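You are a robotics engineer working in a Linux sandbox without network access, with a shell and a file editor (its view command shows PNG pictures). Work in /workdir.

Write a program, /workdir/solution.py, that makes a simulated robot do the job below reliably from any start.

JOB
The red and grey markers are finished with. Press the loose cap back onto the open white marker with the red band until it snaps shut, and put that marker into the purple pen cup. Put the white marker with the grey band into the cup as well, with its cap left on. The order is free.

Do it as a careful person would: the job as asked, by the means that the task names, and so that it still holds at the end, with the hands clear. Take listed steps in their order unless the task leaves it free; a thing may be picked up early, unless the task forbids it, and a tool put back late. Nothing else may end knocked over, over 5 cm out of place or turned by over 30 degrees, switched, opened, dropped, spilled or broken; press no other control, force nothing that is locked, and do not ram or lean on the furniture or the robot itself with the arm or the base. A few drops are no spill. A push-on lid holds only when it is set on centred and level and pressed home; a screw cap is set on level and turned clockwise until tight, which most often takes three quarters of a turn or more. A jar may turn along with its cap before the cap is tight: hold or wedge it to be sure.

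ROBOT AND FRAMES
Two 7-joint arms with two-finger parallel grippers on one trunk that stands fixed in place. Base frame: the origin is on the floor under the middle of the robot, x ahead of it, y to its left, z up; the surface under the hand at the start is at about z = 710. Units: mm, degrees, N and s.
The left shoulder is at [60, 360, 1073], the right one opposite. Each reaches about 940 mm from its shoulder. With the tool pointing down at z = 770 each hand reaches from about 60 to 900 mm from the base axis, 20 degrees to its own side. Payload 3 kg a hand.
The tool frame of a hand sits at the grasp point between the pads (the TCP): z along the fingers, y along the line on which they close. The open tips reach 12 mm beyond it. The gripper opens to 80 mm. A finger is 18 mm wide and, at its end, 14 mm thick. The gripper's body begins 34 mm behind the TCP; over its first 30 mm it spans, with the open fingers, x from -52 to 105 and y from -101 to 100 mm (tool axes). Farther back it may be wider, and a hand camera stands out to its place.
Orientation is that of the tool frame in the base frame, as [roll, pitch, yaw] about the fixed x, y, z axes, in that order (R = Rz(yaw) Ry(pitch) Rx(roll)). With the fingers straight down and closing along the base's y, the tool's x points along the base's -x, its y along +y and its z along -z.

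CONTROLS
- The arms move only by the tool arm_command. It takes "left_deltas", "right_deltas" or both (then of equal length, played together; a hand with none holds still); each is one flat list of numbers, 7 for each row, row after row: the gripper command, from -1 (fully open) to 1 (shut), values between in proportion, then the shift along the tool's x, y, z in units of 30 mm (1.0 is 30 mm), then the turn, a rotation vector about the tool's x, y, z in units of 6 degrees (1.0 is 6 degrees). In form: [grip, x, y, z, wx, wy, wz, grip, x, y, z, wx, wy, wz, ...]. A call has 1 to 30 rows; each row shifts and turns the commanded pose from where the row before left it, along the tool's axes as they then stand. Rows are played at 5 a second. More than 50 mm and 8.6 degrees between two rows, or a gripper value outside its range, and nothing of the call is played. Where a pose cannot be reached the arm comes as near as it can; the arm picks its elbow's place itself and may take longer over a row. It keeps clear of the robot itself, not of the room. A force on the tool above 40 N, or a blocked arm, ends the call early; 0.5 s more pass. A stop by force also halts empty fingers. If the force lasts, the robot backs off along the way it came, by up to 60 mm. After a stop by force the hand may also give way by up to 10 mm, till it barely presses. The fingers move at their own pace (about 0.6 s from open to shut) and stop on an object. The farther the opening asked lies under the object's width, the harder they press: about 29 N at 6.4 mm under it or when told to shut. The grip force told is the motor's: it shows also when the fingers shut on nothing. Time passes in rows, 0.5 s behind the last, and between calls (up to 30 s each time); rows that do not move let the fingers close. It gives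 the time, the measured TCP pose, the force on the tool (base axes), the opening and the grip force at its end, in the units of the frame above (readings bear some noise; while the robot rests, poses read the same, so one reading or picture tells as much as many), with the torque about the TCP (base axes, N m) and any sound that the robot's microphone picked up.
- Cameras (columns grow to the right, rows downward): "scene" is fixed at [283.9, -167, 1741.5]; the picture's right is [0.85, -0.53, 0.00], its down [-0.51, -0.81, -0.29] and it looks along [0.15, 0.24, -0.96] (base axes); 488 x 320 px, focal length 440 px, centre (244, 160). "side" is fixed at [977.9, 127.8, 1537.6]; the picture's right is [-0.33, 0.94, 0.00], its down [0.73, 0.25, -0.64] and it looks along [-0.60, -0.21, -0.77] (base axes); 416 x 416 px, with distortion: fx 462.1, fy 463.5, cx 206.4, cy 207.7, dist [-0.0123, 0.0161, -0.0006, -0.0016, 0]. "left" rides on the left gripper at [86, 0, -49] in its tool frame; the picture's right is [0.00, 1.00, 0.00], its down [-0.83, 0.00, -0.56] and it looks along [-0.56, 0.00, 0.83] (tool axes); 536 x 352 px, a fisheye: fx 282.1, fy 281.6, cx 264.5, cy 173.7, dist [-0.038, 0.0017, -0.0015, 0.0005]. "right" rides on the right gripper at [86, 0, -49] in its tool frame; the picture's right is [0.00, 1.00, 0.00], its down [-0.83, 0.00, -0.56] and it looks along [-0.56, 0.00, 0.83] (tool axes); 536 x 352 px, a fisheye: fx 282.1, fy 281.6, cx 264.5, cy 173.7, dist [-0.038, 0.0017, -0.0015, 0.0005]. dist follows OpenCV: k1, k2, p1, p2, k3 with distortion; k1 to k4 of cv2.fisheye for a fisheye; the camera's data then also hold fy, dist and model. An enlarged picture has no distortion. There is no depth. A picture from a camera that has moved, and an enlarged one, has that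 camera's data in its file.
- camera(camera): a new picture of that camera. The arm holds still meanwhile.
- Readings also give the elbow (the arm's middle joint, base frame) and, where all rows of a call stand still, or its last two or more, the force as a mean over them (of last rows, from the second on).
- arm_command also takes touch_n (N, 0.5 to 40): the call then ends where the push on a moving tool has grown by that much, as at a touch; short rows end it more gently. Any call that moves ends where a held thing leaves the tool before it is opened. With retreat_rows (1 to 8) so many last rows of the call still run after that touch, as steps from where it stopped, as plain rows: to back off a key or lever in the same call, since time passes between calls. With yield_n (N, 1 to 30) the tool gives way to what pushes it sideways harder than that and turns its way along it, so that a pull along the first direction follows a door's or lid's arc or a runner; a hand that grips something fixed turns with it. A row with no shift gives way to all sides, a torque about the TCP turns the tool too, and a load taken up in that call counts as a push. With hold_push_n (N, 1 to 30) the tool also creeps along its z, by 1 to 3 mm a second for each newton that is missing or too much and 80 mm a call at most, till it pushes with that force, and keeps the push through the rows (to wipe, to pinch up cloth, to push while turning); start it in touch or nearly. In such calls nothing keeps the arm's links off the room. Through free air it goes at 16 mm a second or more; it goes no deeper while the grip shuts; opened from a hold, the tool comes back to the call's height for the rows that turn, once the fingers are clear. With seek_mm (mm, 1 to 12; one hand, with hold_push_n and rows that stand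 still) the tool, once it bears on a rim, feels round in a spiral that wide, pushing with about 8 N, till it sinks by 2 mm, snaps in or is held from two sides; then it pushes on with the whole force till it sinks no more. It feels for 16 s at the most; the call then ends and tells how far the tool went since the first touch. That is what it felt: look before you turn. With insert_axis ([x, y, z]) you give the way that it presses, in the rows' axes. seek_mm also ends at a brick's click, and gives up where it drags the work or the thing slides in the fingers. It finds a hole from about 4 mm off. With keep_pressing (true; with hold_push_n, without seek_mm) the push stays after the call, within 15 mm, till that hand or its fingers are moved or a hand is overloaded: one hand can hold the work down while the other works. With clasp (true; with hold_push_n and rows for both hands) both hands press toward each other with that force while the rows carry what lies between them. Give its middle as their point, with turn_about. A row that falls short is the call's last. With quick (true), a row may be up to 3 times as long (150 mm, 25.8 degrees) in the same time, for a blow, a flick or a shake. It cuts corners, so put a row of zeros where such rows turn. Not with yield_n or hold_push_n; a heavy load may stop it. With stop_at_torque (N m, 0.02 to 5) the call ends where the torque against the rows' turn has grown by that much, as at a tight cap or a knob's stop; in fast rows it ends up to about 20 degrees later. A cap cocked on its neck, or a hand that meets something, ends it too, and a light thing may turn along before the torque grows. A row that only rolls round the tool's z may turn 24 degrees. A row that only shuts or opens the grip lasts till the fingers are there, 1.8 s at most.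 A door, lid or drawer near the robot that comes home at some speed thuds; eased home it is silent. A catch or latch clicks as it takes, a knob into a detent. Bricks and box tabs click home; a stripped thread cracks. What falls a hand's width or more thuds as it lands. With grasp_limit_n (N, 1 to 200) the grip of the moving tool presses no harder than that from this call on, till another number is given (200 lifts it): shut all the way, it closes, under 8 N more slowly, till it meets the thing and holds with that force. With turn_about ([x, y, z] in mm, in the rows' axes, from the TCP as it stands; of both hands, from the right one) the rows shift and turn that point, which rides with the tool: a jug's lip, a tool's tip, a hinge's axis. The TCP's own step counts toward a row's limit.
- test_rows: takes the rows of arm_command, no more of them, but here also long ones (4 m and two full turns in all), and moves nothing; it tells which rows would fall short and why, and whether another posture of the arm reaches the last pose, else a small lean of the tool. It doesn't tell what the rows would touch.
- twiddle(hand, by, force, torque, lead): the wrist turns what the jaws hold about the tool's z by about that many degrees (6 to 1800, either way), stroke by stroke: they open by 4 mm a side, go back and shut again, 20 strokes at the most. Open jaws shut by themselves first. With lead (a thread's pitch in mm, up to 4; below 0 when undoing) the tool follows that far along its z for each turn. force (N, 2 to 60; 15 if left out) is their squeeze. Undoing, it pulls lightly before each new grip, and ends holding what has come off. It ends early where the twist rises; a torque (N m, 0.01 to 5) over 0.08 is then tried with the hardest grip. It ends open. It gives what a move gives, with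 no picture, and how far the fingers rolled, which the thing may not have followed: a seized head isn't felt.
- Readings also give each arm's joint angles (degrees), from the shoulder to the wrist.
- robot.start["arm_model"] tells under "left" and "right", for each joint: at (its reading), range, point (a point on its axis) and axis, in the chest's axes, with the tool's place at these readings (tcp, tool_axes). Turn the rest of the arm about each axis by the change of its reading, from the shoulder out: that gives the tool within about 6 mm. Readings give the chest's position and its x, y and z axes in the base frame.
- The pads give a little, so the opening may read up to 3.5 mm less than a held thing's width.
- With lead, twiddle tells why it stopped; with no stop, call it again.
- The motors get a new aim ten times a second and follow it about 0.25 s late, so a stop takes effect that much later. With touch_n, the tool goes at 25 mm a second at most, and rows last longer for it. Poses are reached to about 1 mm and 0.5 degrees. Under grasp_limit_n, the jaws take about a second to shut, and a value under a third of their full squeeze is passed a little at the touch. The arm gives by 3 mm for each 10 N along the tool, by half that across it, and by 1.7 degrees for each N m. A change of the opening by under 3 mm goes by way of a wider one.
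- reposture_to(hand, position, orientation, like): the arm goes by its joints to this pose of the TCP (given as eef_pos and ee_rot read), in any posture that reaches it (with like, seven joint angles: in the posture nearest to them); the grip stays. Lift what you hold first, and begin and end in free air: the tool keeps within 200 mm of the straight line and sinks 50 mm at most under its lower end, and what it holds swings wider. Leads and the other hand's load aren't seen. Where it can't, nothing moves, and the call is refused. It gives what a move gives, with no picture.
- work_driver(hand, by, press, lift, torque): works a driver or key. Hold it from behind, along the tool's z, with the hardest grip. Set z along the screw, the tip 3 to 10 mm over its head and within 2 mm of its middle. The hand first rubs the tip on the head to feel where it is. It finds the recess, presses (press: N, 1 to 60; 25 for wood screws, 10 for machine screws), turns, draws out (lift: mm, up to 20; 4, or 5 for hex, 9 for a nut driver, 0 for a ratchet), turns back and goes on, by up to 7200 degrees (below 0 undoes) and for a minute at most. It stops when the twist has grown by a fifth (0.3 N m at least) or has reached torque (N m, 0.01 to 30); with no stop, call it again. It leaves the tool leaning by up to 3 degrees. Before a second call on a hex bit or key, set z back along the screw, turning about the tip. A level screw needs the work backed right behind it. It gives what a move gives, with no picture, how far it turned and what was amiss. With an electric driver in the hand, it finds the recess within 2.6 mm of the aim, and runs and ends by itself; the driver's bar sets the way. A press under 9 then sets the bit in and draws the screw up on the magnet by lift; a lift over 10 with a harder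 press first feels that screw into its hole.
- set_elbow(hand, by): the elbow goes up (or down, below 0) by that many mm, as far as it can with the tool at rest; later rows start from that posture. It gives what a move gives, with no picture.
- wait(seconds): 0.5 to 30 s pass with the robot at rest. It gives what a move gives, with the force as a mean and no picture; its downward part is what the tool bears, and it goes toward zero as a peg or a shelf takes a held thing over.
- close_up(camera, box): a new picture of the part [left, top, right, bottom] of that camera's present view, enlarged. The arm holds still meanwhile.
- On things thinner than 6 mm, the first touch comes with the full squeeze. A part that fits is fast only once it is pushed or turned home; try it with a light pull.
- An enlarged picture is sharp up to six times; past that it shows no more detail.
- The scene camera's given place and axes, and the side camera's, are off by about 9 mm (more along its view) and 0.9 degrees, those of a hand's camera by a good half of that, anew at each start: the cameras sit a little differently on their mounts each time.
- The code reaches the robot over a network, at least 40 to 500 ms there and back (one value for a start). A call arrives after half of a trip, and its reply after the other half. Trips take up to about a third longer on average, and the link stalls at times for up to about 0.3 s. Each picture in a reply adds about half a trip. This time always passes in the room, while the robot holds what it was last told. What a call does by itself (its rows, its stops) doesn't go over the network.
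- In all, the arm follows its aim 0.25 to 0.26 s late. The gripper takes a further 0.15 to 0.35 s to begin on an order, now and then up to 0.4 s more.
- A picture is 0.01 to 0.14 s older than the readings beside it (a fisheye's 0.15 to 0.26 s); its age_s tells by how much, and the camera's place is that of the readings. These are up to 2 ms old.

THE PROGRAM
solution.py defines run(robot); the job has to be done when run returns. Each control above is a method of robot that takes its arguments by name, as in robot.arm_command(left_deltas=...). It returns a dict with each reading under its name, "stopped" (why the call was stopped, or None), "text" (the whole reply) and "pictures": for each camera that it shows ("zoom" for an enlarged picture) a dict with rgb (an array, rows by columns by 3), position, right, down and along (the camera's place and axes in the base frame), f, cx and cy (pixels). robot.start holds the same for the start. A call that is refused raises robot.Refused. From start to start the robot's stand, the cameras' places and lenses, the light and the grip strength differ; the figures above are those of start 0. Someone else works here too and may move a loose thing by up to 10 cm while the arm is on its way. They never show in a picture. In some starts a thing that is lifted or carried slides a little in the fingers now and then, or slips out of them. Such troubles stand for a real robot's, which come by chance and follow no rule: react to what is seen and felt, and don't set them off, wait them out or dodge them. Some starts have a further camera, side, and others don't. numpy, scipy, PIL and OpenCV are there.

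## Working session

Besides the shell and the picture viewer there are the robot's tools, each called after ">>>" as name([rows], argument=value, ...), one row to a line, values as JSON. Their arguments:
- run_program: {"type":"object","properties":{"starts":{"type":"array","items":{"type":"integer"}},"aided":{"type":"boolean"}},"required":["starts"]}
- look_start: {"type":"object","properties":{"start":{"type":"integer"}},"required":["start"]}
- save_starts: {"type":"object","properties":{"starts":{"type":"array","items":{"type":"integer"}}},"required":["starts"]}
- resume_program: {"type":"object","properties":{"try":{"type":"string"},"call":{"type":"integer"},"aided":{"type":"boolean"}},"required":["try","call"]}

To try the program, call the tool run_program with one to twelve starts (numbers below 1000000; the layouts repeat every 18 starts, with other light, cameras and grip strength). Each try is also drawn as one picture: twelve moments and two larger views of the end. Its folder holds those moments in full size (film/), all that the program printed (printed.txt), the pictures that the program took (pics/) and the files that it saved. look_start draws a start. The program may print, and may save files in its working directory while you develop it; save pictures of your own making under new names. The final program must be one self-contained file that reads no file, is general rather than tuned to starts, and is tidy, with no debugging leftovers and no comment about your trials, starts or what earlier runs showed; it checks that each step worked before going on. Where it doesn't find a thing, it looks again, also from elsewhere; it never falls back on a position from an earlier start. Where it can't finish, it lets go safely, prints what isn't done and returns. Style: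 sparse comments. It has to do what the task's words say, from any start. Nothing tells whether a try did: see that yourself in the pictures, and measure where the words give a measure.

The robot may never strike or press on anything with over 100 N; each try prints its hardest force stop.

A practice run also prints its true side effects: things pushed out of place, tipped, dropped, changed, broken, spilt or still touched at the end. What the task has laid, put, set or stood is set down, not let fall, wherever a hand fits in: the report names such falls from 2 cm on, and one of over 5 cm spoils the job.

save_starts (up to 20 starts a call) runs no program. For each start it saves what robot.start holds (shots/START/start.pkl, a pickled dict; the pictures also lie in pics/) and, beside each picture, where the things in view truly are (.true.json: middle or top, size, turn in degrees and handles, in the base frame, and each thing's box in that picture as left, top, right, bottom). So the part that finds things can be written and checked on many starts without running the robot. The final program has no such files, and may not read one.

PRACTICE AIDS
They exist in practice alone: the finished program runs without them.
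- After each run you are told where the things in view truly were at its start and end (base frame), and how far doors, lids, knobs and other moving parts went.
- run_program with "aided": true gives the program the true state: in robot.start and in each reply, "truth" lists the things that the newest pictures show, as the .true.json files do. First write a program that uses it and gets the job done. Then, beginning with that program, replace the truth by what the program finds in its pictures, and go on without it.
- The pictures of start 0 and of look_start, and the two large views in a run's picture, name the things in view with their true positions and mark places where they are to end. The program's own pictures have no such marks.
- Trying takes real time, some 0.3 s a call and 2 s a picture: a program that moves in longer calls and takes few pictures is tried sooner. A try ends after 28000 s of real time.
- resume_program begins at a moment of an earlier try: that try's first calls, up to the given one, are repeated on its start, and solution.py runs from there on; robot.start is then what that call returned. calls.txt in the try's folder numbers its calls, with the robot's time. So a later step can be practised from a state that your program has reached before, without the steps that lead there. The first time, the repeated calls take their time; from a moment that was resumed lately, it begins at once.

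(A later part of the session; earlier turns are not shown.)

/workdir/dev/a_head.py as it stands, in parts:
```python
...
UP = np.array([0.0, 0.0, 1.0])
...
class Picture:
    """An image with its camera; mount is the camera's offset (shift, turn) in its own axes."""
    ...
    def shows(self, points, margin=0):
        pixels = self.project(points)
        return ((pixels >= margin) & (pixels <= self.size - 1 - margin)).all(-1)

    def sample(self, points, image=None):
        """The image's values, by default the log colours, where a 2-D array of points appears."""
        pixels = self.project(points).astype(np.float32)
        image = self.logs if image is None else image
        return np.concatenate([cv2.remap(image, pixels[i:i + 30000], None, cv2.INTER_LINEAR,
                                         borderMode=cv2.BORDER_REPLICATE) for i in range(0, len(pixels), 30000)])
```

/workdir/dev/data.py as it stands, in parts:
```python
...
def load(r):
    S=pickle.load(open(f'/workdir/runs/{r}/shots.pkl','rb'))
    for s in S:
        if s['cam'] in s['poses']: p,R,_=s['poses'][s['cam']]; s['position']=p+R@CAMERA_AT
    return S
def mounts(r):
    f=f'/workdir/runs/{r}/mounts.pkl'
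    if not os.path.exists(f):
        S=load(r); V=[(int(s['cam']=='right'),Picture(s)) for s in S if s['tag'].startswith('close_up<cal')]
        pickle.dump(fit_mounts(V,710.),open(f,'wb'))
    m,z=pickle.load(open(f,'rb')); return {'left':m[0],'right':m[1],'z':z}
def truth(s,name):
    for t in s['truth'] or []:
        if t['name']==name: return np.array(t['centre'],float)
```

```bash
cd /workdir/dev; cat data.py show.py t11.py t10.py t9.py d2.py; ls /workdir /workdir/runs 2>/dev/null | head -60
```

```text
import pickle, glob, numpy as np, os, time
G={}
exec(''.join(open('/workdir/dev/'+f).read() for f in ['a_head.py']+sorted(os.path.basename(p) for p in glob.glob('/workdir/dev/b[0-9]_*.py'))),globals())
RUNS=['008_start11']+[f'009_start{i}' for i in range(13,25)]
def load(r):
    S=pickle.load(open(f'/workdir/runs/{r}/shots.pkl','rb'))
    for s in S:
        if s['cam'] in s['poses']: p,R,_=s['poses'][s['cam']]; s['position']=p+R@CAMERA_AT
    return S
def mounts(r):
    f=f'/workdir/runs/{r}/mounts.pkl'
    if not os.path.exists(f):
        S=load(r); V=[(int(s['cam']=='right'),Picture(s)) for s in S if s['tag'].startswith('close_up<cal')]
        pickle.dump(fit_mounts(V,710.),open(f,'wb'))
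    m,z=pickle.load(open(f,'rb')); return {'left':m[0],'right':m[1],'z':z}
def truth(s,name):
    for t in s['truth'] or []:
        if t['name']==name: return np.array(t['centre'],float)
import sys,pickle,cv2,numpy as np
# show.py out cols width run:n run:n ...
out,cols,w=sys.argv[1],int(sys.argv[2]),int(sys.argv[3]); ims=[]; C={}
for a in sys.argv[4:]:
    r,ns=a.split(':')
    if r not in C: C={r:pickle.load(open(f'/workdir/runs/{r}/shots.pkl','rb'))}
    for n in ns.split(','):
        s=[x for x in C[r] if x['n']==int(n)][0]
        im=s['rgb'][...,::-1]; k=w/max(im.shape[:2]); im=cv2.resize(im,None,fx=k,fy=k,interpolation=cv2.INTER_AREA)
        t=np.zeros((w,w,3),np.uint8); t[:im.shape[0],:im.shape[1]]=im[:w,:w]
        cv2.putText(t,f'{r[4:]}:{n}',(3,14),0,0.45,(0,255,255),1); ims.append(t)
while len(ims)%cols: ims.append(ims[0]*0)
cv2.imwrite('/workdir/v/'+out,np.vstack([np.hstack(ims[i:i+cols]) for i in range(0,len(ims),cols)]))
from data import *
def rods(S,upto,frm):
    T={}
    for s in S:
        if frm<=s['n']<=upto:
            for t in s['truth'] or []: T[t['name']]=np.array(t['centre'],float)
    return {k:(T[k],unit(T[k+' cap']-T[k])) for k in T if k+' cap' in T and 750<T[k][2]<800}
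def clear(R,base,f,r):
    out=[]
    for z in (15,35,60,90,120):
        p=base+f+(r-f)*(z-3)/95
        out.append(min(np.linalg.norm(p-c-u*np.clip((p-c)@u,-60,66)) for c,u in R.values())-12.4)
    return np.round(out).astype(int)
if __name__=='__main__':
  ims=[]
  for r in RUNS:
    S=load(r); m=mounts(r); dy=round((truth(S[0],'red marker')[1]+81)/50)*50; T=np.array([432,161+dy,710.])
    g=cup_guesses(Picture(S[0],m['right']),710.)
    C=[s for s in S if 'cupv' in s['tag']]; V=[Picture(s,m[s['cam']]) for s in C]; line=f'{r[-2:]} {(g[0]-T)[:2]} {len(g)}'
    R0=rods(S,C[4]['n'],0)
    for k in (0,5):
        c,q=fit_cup(V[k:k+5],T,12.); t=time.time(); room=cup_room(V[k:k+5],c); f,rim,mer=best_channel(room,[],k==0)
        R={**R0,**rods(S,C[k+4]['n'],C[k]['n'])}
        line+=f' | {f[:2]} {rim[:2].round()} {mer:.1f} {clear(R,c,f,rim)}'+(f" red{(R['red marker'][0]+R['red marker'][1]*31-c)[:2].round()}" if 'red marker' in R else '')
        if r[-2:] in('14','19'):
            row=[]
            for l in (0,2,4,6,8,10,12):
                im=cv2.resize(cv2.applyColorMap(np.clip(room[l]*10+110,0,255).astype(np.uint8)*(room[l]>0).astype(np.uint8),cv2.COLORMAP_VIRIDIS),(202,202)); z=LEVELS[l]
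                for cc,u in R.values(): p=cc+u*(710+z-cc[2])/u[2]-c; cv2.circle(im,(int(p[1]*2+101),int(p[0]*2+101)),12,(0,0,255),1)
                p=f+(rim-f)*(z-3)/95; cv2.circle(im,(int(p[1]*2+101),int(p[0]*2+101)),12,(255,255,255),2); cv2.circle(im,(101,101),int(2*inner_radius(z)),(255,0,255),1); row.append(im)
            ims.append(np.hstack(row))
    print(line,round(time.time()-t,1))
  cv2.imwrite('/workdir/v/a.png',np.vstack(ims))
from data import *
ims=[]
for r in RUNS:
    S=load(r); m=mounts(r); dy=round((truth(S[0],'red marker')[1]+81)/50)*50; T=np.array([432,161+dy,710.])
    c,q=find_cup(Picture(S[0],m['right']),710.)
    V=[Picture(s,m[s['cam']]) for s in S if 'cupv' in s['tag']]
    c2,q2=fit_cup(V[:5],c,12.)
    print(r[-2:],(c-T)[:2].round(1),round(q,2),(c2-T)[:2].round(1),round(q2,2),[round(float(fit_cup([v],c,12.)[1]),2) for v in V[:5]], (V[1].neutral-V[1].neutral.mean()).round(2))
    if r[-2:] in ('11','14','15','19','20','21'):
        v=V[6] if len(ims)%4 else V[1]; ims.append(cv2.resize(v.rgb[...,::-1],(268,268))); ims.append(cv2.resize(cv2.applyColorMap(np.clip(purple(v)*200,0,255).astype(np.uint8),cv2.COLORMAP_JET),(268,268)))
cv2.imwrite('/workdir/v/a.png',np.vstack([np.hstack(ims[:6]),np.hstack(ims[6:])]))
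from data import *
rng=np.random.default_rng(0)
def inhand(r,p,R):
    at=R.T@(r.at-p); ax=R.T@r.axis; return at,ax
for r in RUNS:
    S=load(r); m=mounts(r); out=[]
    for k,s in enumerate(S):
        P={h:s['poses'][h] for h in s['poses']}; o='left' if s['cam']=='right' else 'right'
        p,R,w=P[o]
        if not 7<w<16: continue
        if s['tag'].startswith('close_up<job') and s['cam']=='left' and 55<s['n']<66 and 7<P['left'][2]<16: kind='open'
        elif s['tag'].startswith('close_up<job') and s['cam']=='right' and s['n']>95 and s is not S[-1]: kind='grey'
        elif s['tag'].startswith('close_up<letgo'): kind='red' if s['n']<90 else 'grey'
        else: continue
        take='letgo' in s['tag']
        T=Rod(kind,np.array([0,0,62.5]),-UP) if take else Rod(kind,np.array([0,0,7.8]),-heading(0))
        tr=truth(s,'grey marker' if kind=='grey' else 'red marker')
        if tr is None: continue
        tr=R.T@(tr-p)
        if np.linalg.norm(tr-T.at)>15: continue
        g=Rod(kind,T.at+rng.uniform(-3,3,3)*[1,0,1],turn([0,np.radians(rng.uniform(-3,3)),0])@T.axis).carried(p,R)
        pic=Picture(s,m[s['cam']]); a=refine([pic],g,R[:,1],7.5,8.,False); at,ax=inhand(a,p,R)
        out.append(f"{kind[0]}{'T' if take else 'H'} {a.score:.2f}[{at[0]-tr[0]:.1f} {at[2]-tr[2]:.1f} {np.degrees(swing(T.axis,ax)[1]):.1f}°]")
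    print(r[-2:],*out)

def job(robot):
    state = dict(robot.start)
    L, R = Arm(robot, state, 'left'), Arm(robot, state, 'right')
    T = {t['name']: np.array(t['centre'], float) for t in state['truth']}
    dy = np.array([0, T['pen cup'][1] - 161, 0])
    def park(a): a.play(a.path([a.p * [1, 1, 0] + [0, 0, 1000], [480, 520 * a.side, 1000], [480, 520 * a.side, 1000]], down(0)))
    def cal(a, views):
        tg = np.array([445, -130, 710.]) + dy
        for yaw, pitch, d in views:
            Q = down(yaw, pitch); a.move(a.view(tg, d, Q), Q); a.close_up(tg, d * 0.5); a.force(); a.close_up(tg, d * 0.5)
    def capv(a):
        c = np.array([620, 29, 725.]) + dy
        for h in (170, 80, 42):
            a.move(c + [0, 0, h], down(0)); a.force(); a.close_up(c, 30)
        a.move(c + [0, 0, 250], down(0))
    park(L)
    cal(R, [(-50, -5, 260), (10, -40, 200), (70, -5, 260), (140, -20, 220)]); capv(R)
    park(R)
    cal(L, [(-10, -10, 270), (-60, -30, 220), (-110, -5, 260), (-160, -20, 240)]); capv(L)
    park(L)
    for m in (1, -1):
        for H, K in ((R, L), (L, R)):
            QH = down(-70 * H.side, 90); QK = down(-70 * K.side, 90) if m == 1 else down(-70 * K.side + 180, -90)
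            if m == -1 and H is L: break
            H.move([620, 60 * H.side, 900], QH); K.move([620, 200 * K.side, 985], QK)
            H.move([620, -7 * K.side, 900], QH); K.move([620, 7 * K.side, 985], QK);  K.move([620, 7 * K.side, 958], QK)
            robot.log('POSE', np.round(H.R - QH, 2).tolist(), np.round(K.R - QK, 2).tolist(), state['left_elbow'], state['right_elbow'])
            K.move([620, 200 * K.side, 985], QK); H.move([620, 200 * H.side, 985], QH)
            park(H); park(K)
    r = robot.reposture_to(hand='left', position=[480, 520, 1000], orientation=[180, 0, 180], like=robot.start['left_joint angles'])
    robot.log(r['text'][:300], r['left_joint angles'], list(r.keys()))
    robot.log(robot.test_rows(left_deltas=[1, 0, 0, -3, 0, 0, 0]).keys())
/workdir:
dev
pics
runs
shots
solution.py
start0
v

/workdir/runs:
002_start0
003_start0
004_start0
005_start0
006_start0
007_start1
007_start10
007_start11
007_start12
007_start2
007_start3
007_start4
007_start5
007_start6
007_start7
007_start8
007_start9
008_start11
009_start13
009_start14
009_start15
009_start16
009_start17
009_start18
009_start19
009_start20
009_start21
009_start22
009_start23
009_start24
010_start18
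011_start18
```

View /workdir/start0/pics/000_scene.png

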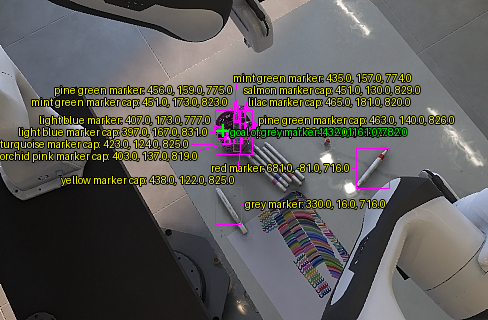

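```bash
cd /workdir/runs/009_start14; cut -c1-150 log.txt | grep -v INHAND | awk 'NR%1==0' | head -125 | cut -c1-120
```

```text
1 3s arm_c park<job<run<_run_code l [520, 381, 1001] w79.8 F[0.2, 0.4, -0.4] j[0, -10, -2, 141, 0, 49, -2]
2 6s arm_c move<survey<job<run r [563, -62, 1002] w80.3 F[0.1, -0.3, 0.3] j[16, 30, 13, 85, 9, 95, 27]
3 6s camer picture<survey<job<run r [563, -62, 1002] w80.3
4 6s close close_up<job<run<_run_code r [563, -62, 1002] w80.3
5 6s close close_up<job<run<_run_code r [563, -62, 1002] w80.3
6 11s arm_c move<cal<job<run r [430, -200, 883] w80.3 F[-0.3, -0.1, 0.4] j[15, -2, 7, 154, 20, 31, 64]
7 11s close close_up<cal<job<run r [430, -200, 883] w80.3
8 15s arm_c move<cal<job<run r [500, -231, 827] w80.3 F[-0.6, 0.0, 0.2] j[7, 30, 7, 115, 5, 75, 11]
9 15s close close_up<cal<job<run r [500, -231, 827] w80.3
10 19s arm_c move<cal<job<run r [437, -275, 880] w80.3 F[-0.5, -0.2, 0.5] j[1, -4, 13, 157, -7, 29, -60]
11 19s close close_up<cal<job<run r [437, -275, 880] w80.3
12 24s arm_c park<job<run<_run_code r [520, -380, 1000] w80.3 F[1.5, -0.8, -0.2] j[-12, -10, 10, 141, 2, 49, -4]
13 29s arm_c move<cal<job<run l [410, -195, 914] w79.8 F[0.1, -0.1, -0.4] j[37, 35, 24, 94, -8, 62, 43] left hand out of
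14 29s close close_up<cal<job<run l [410, -195, 914] w79.8
15 30s arm_c move<cal<job<run l [410, -196, 914] w79.8 F[0.7, -0.3, 1.5] j[37, 35, 24, 94, -9, 62, 42] left hand out of 
16 30s close close_up<cal<job<run l [410, -196, 914] w79.8
17 33s arm_c move<cupv<job<run l [476, 62, 922] w79.8 F[0.8, -0.3, 0.6] j[12, 23, 19, 111, 10, 77, 27]
18 33s close close_up<cupv<job<run l [476, 62, 922] w79.8
19 35s arm_c move<cupv<job<run l [474, 115, 921] w79.8 F[-0.2, 0.8, -0.1] j[9, 19, 17, 116, 9, 77, 23]
20 35s close close_up<cupv<job<run l [474, 115, 921] w79.8
21 37s arm_c move<cupv<job<run l [435, 107, 922] w79.8 F[-0.1, 0.2, 0.4] j[10, 14, 19, 123, 12, 74, 22]
22 37s close close_up<cupv<job<run l [435, 107, 922] w79.8
23 39s arm_c move<cupv<job<run l [515, 107, 920] w79.8 F[-0.1, 0.9, -0.3] j[9, 25, 16, 106, 8, 80, 23]
24 39s close close_up<cupv<job<run l [515, 107, 920] w79.8
25 41s arm_c move<cupv<job<run l [475, 86, 922] w79.8 F[0.6, -0.9, -0.5] j[11, 21, 18, 113, 10, 77, 25]
26 41s close close_up<cupv<job<run l [475, 86, 922] w79.8
27 45s arm_c park<job<run<_run_code l [520, 379, 999] w79.8 F[-0.2, -0.4, 0.4] j[-5, -10, 2, 141, 1, 48, -3]
28 46s arm_c grip<pick<job<run r [520, -380, 1000] w32.6 F[0.0, 0.9, 0.1] j[-12, -10, 10, 141, 2, 49, -4]
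29 49s arm_c move<pick<job<run r [683, -182, 915] w32.6 F[-0.2, -0.2, -0.3] j[1, 28, 16, 104, -10, 49, 5]
30 51s arm_c move<pick<job<run r [682, -180, 817] w32.6 F[-0.9, 0.2, 0.1] j[2, 38, 15, 104, -15, 40, 8]
31 51s camer picture<pick<job<run r [682, -180, 817] w32.6
32 53s arm_c move<pick<job<run r [679, -181, 759] w32.6 F[-0.2, 0.1, -0.4] j[4, 45, 13, 103, -17, 34, 10]
33 53s camer picture<pick<job<run r [679, -181, 759] w32.6
34 55s arm_c move<pick<job<run r [681, -182, 742] w32.6 F[-0.2, 0.2, -0.2] j[4, 47, 13, 102, -17, 33, 9]
35 57s arm_c move<pick<job<run r [681, -181, 727] w32.6 F[0.2, 0.2, -0.5] j[4, 49, 12, 100, -17, 32, 9]
36 58s arm_c move<pick<job<run r [681, -181, 725] w32.6 F[0.6, 0.0, 1.2] j[4, 50, 12, 100, -17, 31, 10]
37 60s arm_c grip<pick<job<run r [681, -181, 725] w11.6 F[-0.3, 0.0, -0.6] j[4, 50, 12, 100, -17, 31, 10]
38 60s camer picture<pick<job<run r [681, -181, 725] w11.6
39 63s arm_c move<pick<job<run r [681, -180, 885] w11.6 F[0.7, -0.7, -0.7] j[1, 31, 16, 105, -12, 45, 6]
40 66s arm_c move<job<run<_run_code r [620, -401, 930] w11.6 F[0.6, -0.3, -1.3] j[-17, 13, 13, 124, -4, 42, -18]
41 67s arm_c grip<job<run<_run_code l [519, 379, 998] w32.0 F[-0.2, -0.8, -0.5] j[-5, -10, 3, 141, 1, 48, -3]
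42 71s arm_c move<job<run<_run_code l [600, -9, 895] w32.0 F[-0.8, 0.5, 1.0] j[21, 31, 15, 103, -11, 48, 41]
43 73s arm_c move<job<run<_run_code l [620, -51, 805] w32.0 F[0.0, 0.0, -0.2] j[24, 47, 14, 91, -14, 44, 45]
44 73s close close_up<job<run<_run_code l [620, -51, 805] w32.0
45 75s arm_c move<job<run<_run_code l [621, -71, 767] w32.0 F[0.1, -0.4, 1.1] j[27, 53, 13, 86, -16, 43, 46]
46 75s close close_up<job<run<_run_code l [621, -71, 767] w32.0
47 77s arm_c move<job<run<_run_code l [618, -72, 755] w32.0 F[0.1, 0.0, 0.6] j[27, 54, 13, 85, -15, 42, 46]
48 79s arm_c move<job<run<_run_code l [620, -70, 734] w32.0 F[0.4, 0.5, -0.1] j[27, 57, 12, 83, -15, 42, 46]
49 80s arm_c grip<job<run<_run_code l [620, -70, 734] w11.7 F[0.2, -0.5, 0.2] j[27, 57, 12, 83, -15, 42, 46]
50 80s close close_up<job<run<_run_code l [620, -70, 734] w11.7
51 83s arm_c move<job<run<_run_code l [620, -71, 785] w11.7 F[-0.7, 0.0, -0.3] j[27, 51, 13, 86, -14, 45, 46]
52 87s arm_c move<job<run<_run_code l [619, 89, 944] w11.7 F[-0.8, 0.1, -0.5] j[11, 22, 15, 110, -7, 50, 31]
53 87s close close_up<job<run<_run_code l [619, 89, 944] w11.7
54 92s arm_c stage<job<run<_run_code r [649, -125, 842] w11.6 F[0.2, 0.4, 0.3] j[-30, 46, 48, 114, 27, 28, -108]
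55 92s camer picture<stage<job<run r [649, -125, 842] w11.6
56 94s arm_c move<job<run<_run_code l [649, 4, 959] w11.7 F[0.3, 0.3, -1.0] j[-12, 33, 42, 108, 37, 34, -8]
57 96s arm_c move<job<run<_run_code l [650, -31, 922] w11.7 F[-1.2, 0.4, 0.4] j[-7, 40, 41, 104, 36, 29, -7]
58 98s arm_c move<job<run<_run_code l [651, -48, 908] w11.7 F[0.5, -0.3, 0.6] j[-4, 42, 40, 102, 35, 28, -6]
59 98s close close_up<job<run<_run_code l [651, -48, 908] w11.7
60 100s arm_c move<job<run<_run_code l [649, -53, 902] w11.7 F[0.0, -0.1, -0.7] j[-3, 43, 39, 102, 34, 27, -6]
61 102s arm_c move<settle<job<run l [650, -55, 901] w11.7 F[-0.8, 0.1, -0.2] j[-3, 44, 39, 101, 35, 28, -6]
62 103s arm_c move<settle<job<run l [649, -54, 901] w11.7 F[0.1, -0.2, -0.8] j[-3, 43, 39, 102, 35, 27, -6]
63 103s close close_up<job<run<_run_code r [649, -126, 842] w11.6
64 106s arm_c move<job<run<_run_code l [651, -68, 887] w11.7 F[-0.3, 0.8, -0.4] j[-1, 46, 39, 99, 34, 26, -6]
65 109s arm_c move<job<run<_run_code l [649, -78, 878] w11.7 F[0.9, -0.9, 1.0] j[0, 48, 38, 98, 34, 25, -6] heard: snap 
66 111s arm_c move<job<run<_run_code l [649, -76, 879] w11.7 F[1.4, -4.8, -0.9] j[0, 47, 38, 99, 34, 25, -6]
67 114s arm_c grip<letgo<job<run r [649, -126, 841] w39.6 F[-0.4, -0.2, 0.4] j[-30, 46, 48, 114, 27, 28, -108]
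68 116s arm_c move<letgo<job<run r [650, -178, 890] w39.6 F[0.4, -0.1, -1.2] j[-38, 39, 50, 117, 28, 36, -109]
69 116s close close_up<letgo<job<run r [650, -178, 890] w39.6
70 116s close close_up<letgo<job<run l [650, -75, 880] w11.7
71 122s arm_c park<letgo<job<run r [520, -380, 1000] w39.6 F[0.3, 0.0, 0.5] j[-49, -14, 46, 140, 13, 50, -12]
72 125s arm_c insert<job<run<_run_code l [445, 121, 988] w11.7 F[0.3, -0.6, 1.1] j[-6, -13, 36, 145, 24, 45, -5]
73 125s close close_up<insert<job<run l [445, 121, 988] w11.7
74 127s arm_c move<settle<insert<job l [446, 120, 986] w11.7 F[-0.7, 0.6, 0.1] j[-6, -13, 36, 145, 23, 44, -4]
75 128s arm_c move<settle<insert<job l [446, 119, 985] w11.7 F[0.1, -0.2, -0.2] j[-6, -12, 36, 144, 23, 44, -4]
76 130s arm_c move<settle<insert<job l [446, 119, 985] w11.7 F[0.5, 0.3, 0.6] j[-6, -13, 36, 145, 23, 44, -5]
77 135s arm_c move<insert<job<run l [443, 104, 876] w11.7 F[0.1, 1.2, -0.8] j[-5, 6, 38, 148, 11, 24, 4]
78 139s arm_c move<insert<job<run l [443, 97, 840] w11.7 F[-0.3, 0.2, 1.0] j[-3, 14, 35, 147, 0, 18, 12] stopped in row 
79 140s arm_c grip<insert<job<run l [443, 97, 840] w21.7 F[0.4, -1.2, 0.2] j[-3, 14, 35, 147, 0, 18, 12]
80 143s arm_c move<insert<job<run l [444, 106, 898] w21.7 F[0.3, 0.5, 0.0] j[-8, 2, 41, 147, 14, 28, 2]
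81 146s arm_c move<cupv<job<run l [475, 61, 922] w21.7 F[-0.1, 0.6, 0.7] j[-2, 26, 34, 110, 4, 77, 32]
82 146s close close_up<cupv<job<run l [475, 61, 922] w21.7
83 148s arm_c move<cupv<job<run l [475, 117, 922] w21.7 F[-1.0, 0.3, 0.5] j[-6, 21, 33, 116, 4, 76, 26]
84 148s close close_up<cupv<job<run l [475, 117, 922] w21.7
85 150s arm_c move<cupv<job<run l [434, 106, 921] w21.7 F[-0.4, 0.8, 0.0] j[-6, 16, 35, 124, 7, 73, 26]
86 150s close close_up<cupv<job<run l [434, 106, 921] w21.7
87 152s arm_c move<cupv<job<run l [515, 105, 920] w21.7 F[0.0, -0.4, -0.1] j[-5, 28, 33, 107, 1, 80, 28]
88 152s close close_up<cupv<job<run l [515, 105, 920] w21.7
89 154s arm_c move<cupv<job<run l [476, 86, 921] w21.7 F[0.6, -0.4, -0.3] j[-4, 24, 34, 113, 4, 76, 30]
90 154s close close_up<cupv<job<run l [476, 86, 921] w21.7
91 156s arm_c move<job<run<_run_code l [400, 201, 1002] w21.7 F[-0.3, 0.4, 0.2] j[-5, -29, 31, 155, 18, 52, 11]
92 157s arm_c grip<pick<job<run l [400, 201, 1002] w31.7 F[0.0, -0.3, -0.3] j[-5, -29, 31, 155, 18, 52, 11]
93 161s arm_c move<pick<job<run l [329, -85, 915] w31.7 F[0.6, 0.3, -0.2] j[11, 13, 47, 133, -15, 39, -20]
94 162s arm_c move<pick<job<run l [331, -84, 817] w31.7 F[0.3, -0.3, 0.2] j[21, 27, 34, 131, -32, 30, -8]
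95 162s camer picture<pick<job<run l [331, -84, 817] w31.7
96 164s arm_c move<pick<job<run l [330, -83, 762] w31.7 F[0.1, 0.3, 0.4] j[26, 35, 28, 129, -39, 25, -3]
97 164s camer picture<pick<job<run l [330, -83, 762] w31.7
98 166s arm_c move<pick<job<run l [329, -85, 741] w31.7 F[0.1, -0.1, 0.1] j[29, 38, 25, 127, -41, 23, -2]
99 168s arm_c move<pick<job<run l [330, -84, 727] w31.7 F[-0.5, -0.7, 0.2] j[30, 40, 23, 126, -42, 22, 0]
100 170s arm_c move<pick<job<run l [330, -84, 725] w31.7 F[0.9, -0.3, -0.3] j[30, 40, 23, 126, -42, 22, 0]
101 171s arm_c grip<pick<job<run l [330, -84, 725] w11.8 F[-1.1, -0.4, 0.3] j[30, 40, 23, 126, -43, 22, 0]
102 171s camer picture<pick<job<run l [330, -84, 725] w11.8
103 175s arm_c move<pick<job<run l [330, -84, 885] w11.8 F[0.3, -0.1, -0.5] j[14, 17, 43, 133, -20, 36, -16]
104 178s arm_c stage<job<run<_run_code l [649, -12, 842] w11.8 F[0.4, -0.7, -0.2] j[-24, 64, 57, 106, -12, 19, -72]
105 178s camer picture<stage<job<run l [649, -12, 842] w11.8
106 179s arm_c grip<job<run<_run_code r [520, -380, 1000] w31.8 F[-0.3, 0.1, -0.3] j[-48, -13, 46, 140, 13, 50, -12]
107 182s arm_c move<job<run<_run_code r [649, -124, 944] w31.8 F[-0.6, -0.3, -0.3] j[-35, 34, 53, 116, 30, 36, -12]
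108 185s arm_c move<job<run<_run_code r [649, -90, 905] w31.8 F[-0.8, 0.7, -0.2] j[-29, 40, 51, 114, 29, 30, -13]
109 185s close close_up<job<run<_run_code r [649, -90, 905] w31.8
110 188s arm_c move<job<run<_run_code r [649, -63, 881] w31.8 F[0.3, 0.1, -0.4] j[-24, 43, 49, 112, 28, 27, -12]
111 189s arm_c grip<job<run<_run_code r [649, -63, 881] w11.8 F[-0.8, 0.6, 0.0] j[-24, 43, 49, 112, 28, 27, -12]
112 191s arm_c grip<letgo<job<run l [649, -12, 842] w40.1 F[-0.4, -0.9, -0.3] j[-24, 64, 57, 106, -12, 19, -72]
113 192s arm_c move<letgo<job<run l [649, 38, 891] w40.1 F[0.3, -0.6, 0.3] j[-34, 58, 62, 112, -11, 24, -73]
114 192s close close_up<letgo<job<run l [649, 38, 891] w40.1
115 192s close close_up<letgo<job<run r [649, -62, 881] w11.8
116 198s arm_c park<letgo<job<run l [519, 381, 1002] w40.1 F[0.3, -0.3, 0.3] j[-124, 18, 122, 140, -20, 52, 12]
117 202s arm_c insert<job<run<_run_code r [403, 113, 990] w11.8 F[0.1, 1.0, -0.7] j[15, 18, 44, 113, -22, 60, 42]
118 202s close close_up<insert<job<run r [403, 113, 990] w11.8
119 204s arm_c move<settle<insert<job r [405, 111, 988] w11.8 F[-0.1, 0.6, 0.5] j[15, 17, 44, 114, -22, 59, 43]
120 206s arm_c move<settle<insert<job r [404, 110, 986] w11.8 F[-0.4, 1.0, -0.2] j[15, 17, 44, 114, -22, 59, 42]
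121 207s arm_c move<settle<insert<job r [404, 111, 985] w11.8 F[0.5, -0.3, 0.5] j[15, 18, 43, 114, -22, 59, 42]
122 212s arm_c move<insert<job<run r [411, 97, 877] w11.8 F[-0.4, 0.1, 0.2] j[17, 28, 38, 118, -33, 48, 49]
123 217s arm_c move<insert<job<run r [415, 95, 841] w11.8 F[-0.4, -0.4, 0.5] j[19, 32, 35, 117, -37, 44, 52] stopped in 
124 218s arm_c grip<insert<job<run r [415, 95, 841] w21.9 F[0.3, -0.8, 0.1] j[19, 32, 35, 117, -37, 44, 52]
125 221s arm_c move<insert<job<run r [411, 101, 901] w21.9 F[0.2, 0.3, 0.8] j[17, 25, 39, 117, -30, 50, 47]
```

```bash
cd /workdir/dev; python show.py a.png 4 400 009_start14:3,19,31,33,38,44,46,50,55,59,63,69,70,73,83,109
```

```text
Traceback (most recent call last):
  File "/workdir/dev/show.py", line 8, in <module>
    s=[x for x in C[r] if x['n']==int(n)][0]
      ~~~~~~~~~~~~~~~~~~~~~~~~~~~~~~~~~~~^^^
IndexError: list index out of range
```

View /workdir/v/a.png

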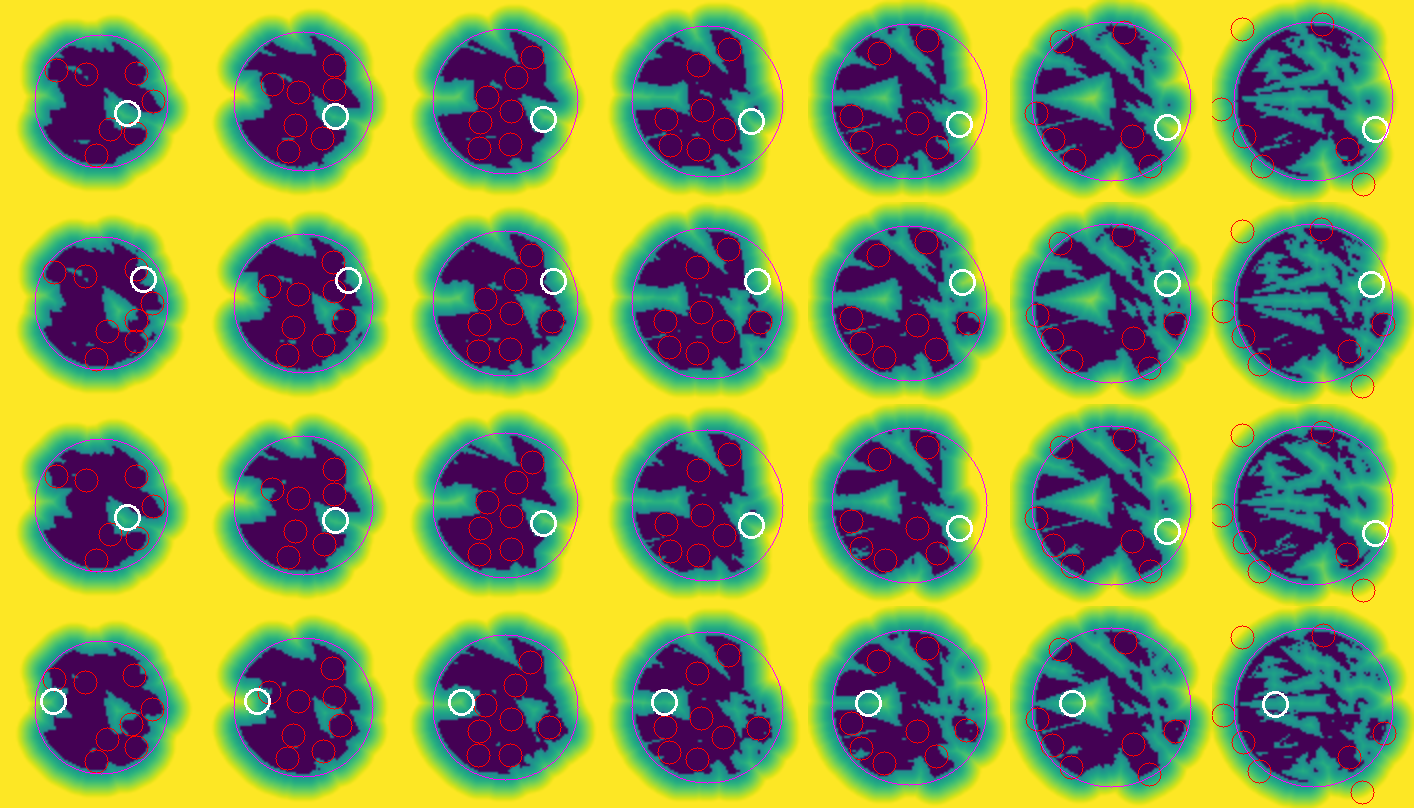

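```bash
cd /workdir/dev; python show.py a.png 4 400 009_start14:3,20,31,33,38,44,46,50,55,59,63,69,70,73,84,109
```

```text
(no output)
```

View /workdir/v/a.png

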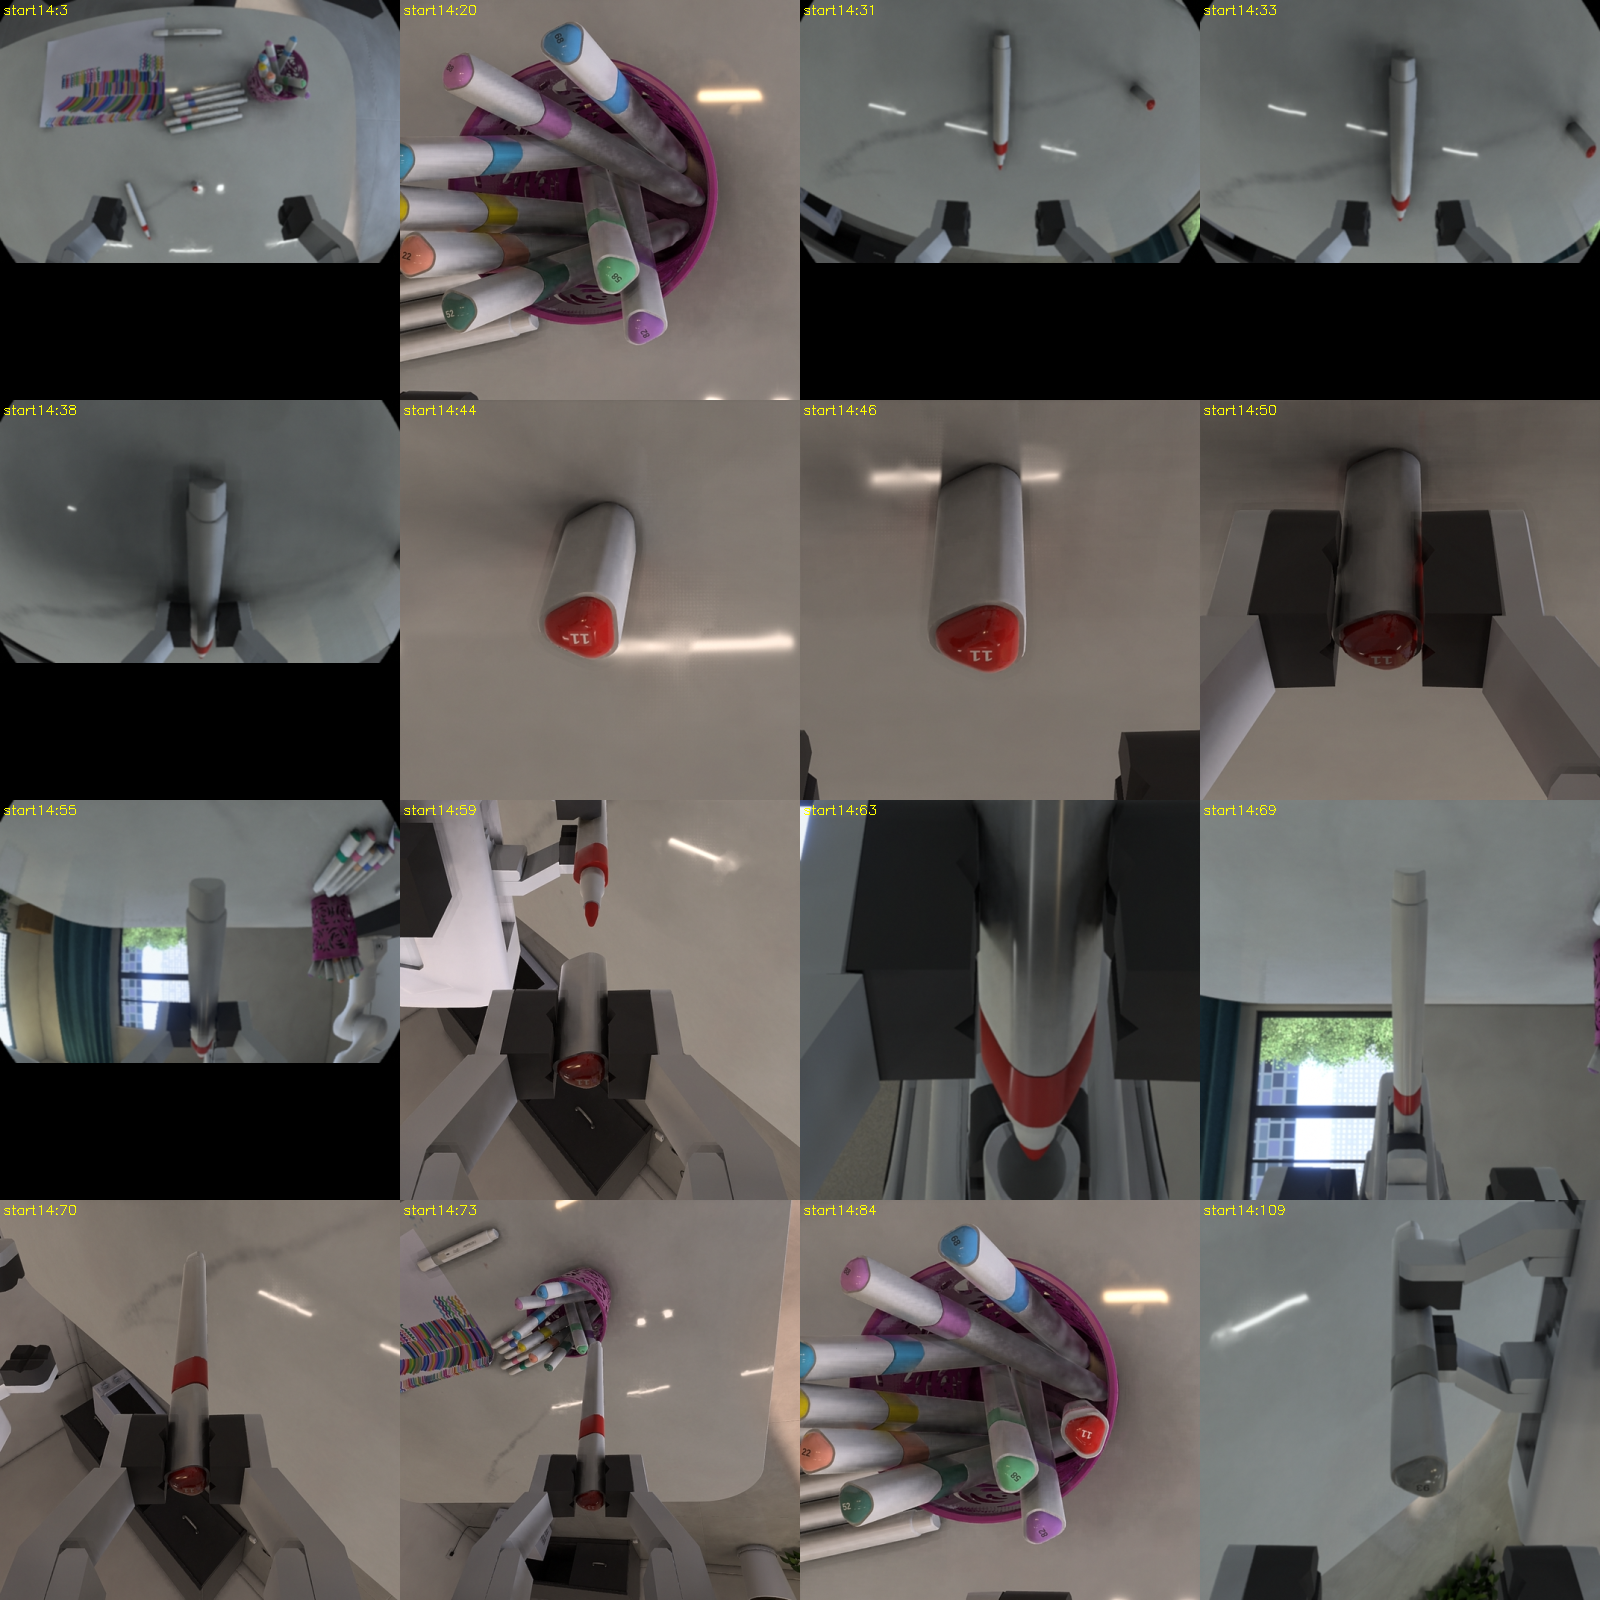

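```bash
cd /workdir/dev; cat > t12.py <<'E'
from data import *
ims=[]
for r in ['009_start14','009_start18','009_start13']:
    S=load(r); m=mounts(r)
    g=np.stack(np.mgrid[150:1050:2,650:-750:-2,0:1],-1)[:,:,0].astype(float)+UP*710
    p=Picture(S[0],m['right']); im=(p.sample(g,p.rgb)*p.shows(g)[...,None]).astype(np.uint8)[...,::-1].copy()
    for x in range(200,1050,100): cv2.line(im,(0,(x-150)//2),(8,(x-150)//2),(0,255,255)); cv2.putText(im,str(x),(10,(x-150)//2+4),0,0.4,(0,255,255))
    for y in range(-700,650,100): cv2.putText(im,str(y),((650-y)//2-12,12),0,0.35,(0,255,255))
    ims.append(im); print(r,truth(S[0],'red marker'))
import pickle
st=pickle.load(open(sorted(glob.glob('/workdir/shots/*/start.pkl'))[0],'rb'))
d=st['pictures']['side'] if 'side' in st['pictures'] else st['pictures']['scene']; p=Picture(d); ims.append((p.sample(g,p.rgb)*p.shows(g)[...,None]).astype(np.uint8)[...,::-1].copy())
cv2.imwrite('/workdir/v/a.png',np.vstack([np.hstack(ims[:2]),np.hstack(ims[2:])]))
E
python t12.py; cat slips.py; python slips.py ../runs/009_start13 ../runs/009_start16 ../runs/009_start17 ../runs/009_start23 2>&1 | cut -c1-200 | head -30
```

```text
009_start14 [ 681. -181.  716.]
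009_start18 [681. -81. 716.]
009_start13 [ 681. -131.  716.]
import sys,re
for d in sys.argv[1:]:
    print('==',d)
    last={}; lw={}
    for l in open(d+'/log.txt'):
        l=l.rstrip()
        m=re.match(r'\s+INHAND (\w) (.*) \[(.*)\] tilt (.*)',l)
        if m:
            k=(m[1],m[2]); v=[float(x) for x in m[3].split(',')]
            if k not in last or max(abs(a-b) for a,b in zip(v,last[k]))>2.5:
                if k in last or True: print('   ',cur,m[1],m[2],v,m[4])
                last[k]=v
            continue
        cur=' '.join(l.split()[:4])[:28]
        m=re.search(r' ([lr]) (\[.*?\]) w([\d.]+)( F\[.*?\] j\[.*?\])?(.*)',l)
        if m:
            w=float(m[3])
            if (m[1] in lw and 7<lw[m[1]]<16 and w<7) or (m[5].strip() and 'would meet' not in m[5] and 'as much as was asked' not in m[5]): print(cur,m[1],m[2],w,m[5][:200])
            lw[m[1]]=w
== ../runs/009_start13
    38 61s camer picture<pick<jo r red marker [-0.7, 0.1, 7.8] 90
39 64s arm_c move<pick<job<r r [681, -130, 843] 0.1  stopped in row 9 (right hand): the held thing left the tool; the commanded pose is now the measured one
    50 80s close close_up<job<ru l red marker cap [0.8, 0.5, 8.2] 0
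    102 169s camer picture<pick< l grey marker [-0.0, 0.4, 7.6] 90
    102 169s camer picture<pick< l grey marker cap [-55.0, -0.4, 7.6] 90
104 175s arm_c stage<job<run l [651, -15, 841] 0.0  heard: thud, thud, thud
106 176s arm_c grip<job<run< r [519, -380, 1000] 32.0  stopped in row 1 (left hand): the held thing left the tool; the commanded pose is now the measured one
== ../runs/009_start16
    38 71s camer picture<pick<jo r red marker [0.0, 0.6, 7.6] 90
39 75s arm_c move<pick<job<r r [680, -181, 886] 0.0  heard: thud stopped in row 11 (right hand): the held thing left the tool; the commanded pose is now the measured one
    50 94s close close_up<job<ru l red marker cap [-0.0, 0.3, 7.3] 0
    101 192s camer picture<pick< l grey marker [-0.9, 0.2, 8.0] 90
    101 192s camer picture<pick< l grey marker cap [-55.9, -0.7, 8.2] 90
    115 219s close close_up<letg r grey marker [-0.3, -0.9, 63.2] 44
    115 219s close close_up<letg r grey marker cap [0.1, -0.5, 8.8] 44
== ../runs/009_start17
    38 64s camer picture<pick<jo r red marker [-0.2, 0.3, 7.8] 90
39 67s arm_c move<pick<job<r r [679, -181, 854] 0.0  stopped in row 10 (right hand): the held thing left the tool; the commanded pose is now the measured one
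    50 85s close close_up<job<ru l red marker cap [-0.5, 0.4, 7.4] 0
    101 177s camer picture<pick< l grey marker [0.3, -0.3, 6.9] 90
    101 177s camer picture<pick< l grey marker cap [-53.8, -0.2, 7.3] 90
    113 199s close close_up<letg r grey marker [-0.9, 0.5, 63.4] 46
    113 199s close close_up<letg r grey marker cap [-0.7, -0.1, 9.0] 46
== ../runs/009_start23
    38 61s camer picture<pick<jo r red marker [-0.6, 0.6, 6.9] 90
    50 82s close close_up<job<ru l red marker cap [0.7, -0.2, 8.0] 1
52 88s arm_c move<job<run<_r l [620, 90, 945] 0.1  heard: thud
54 90s arm_c stage<job<run<_ r [620, -400, 928] 11.6  stopped in row 1 (left hand): the held thing left the tool; the commanded pose is now the measured one
56 93s arm_c move<job<run<_r l [671, -46, 937] 0.1  left hand out of reach, approached as far as the arm can: row 8 (row 8: the arm is stretched; short by 23.0 mm and 5.0 degrees)
```

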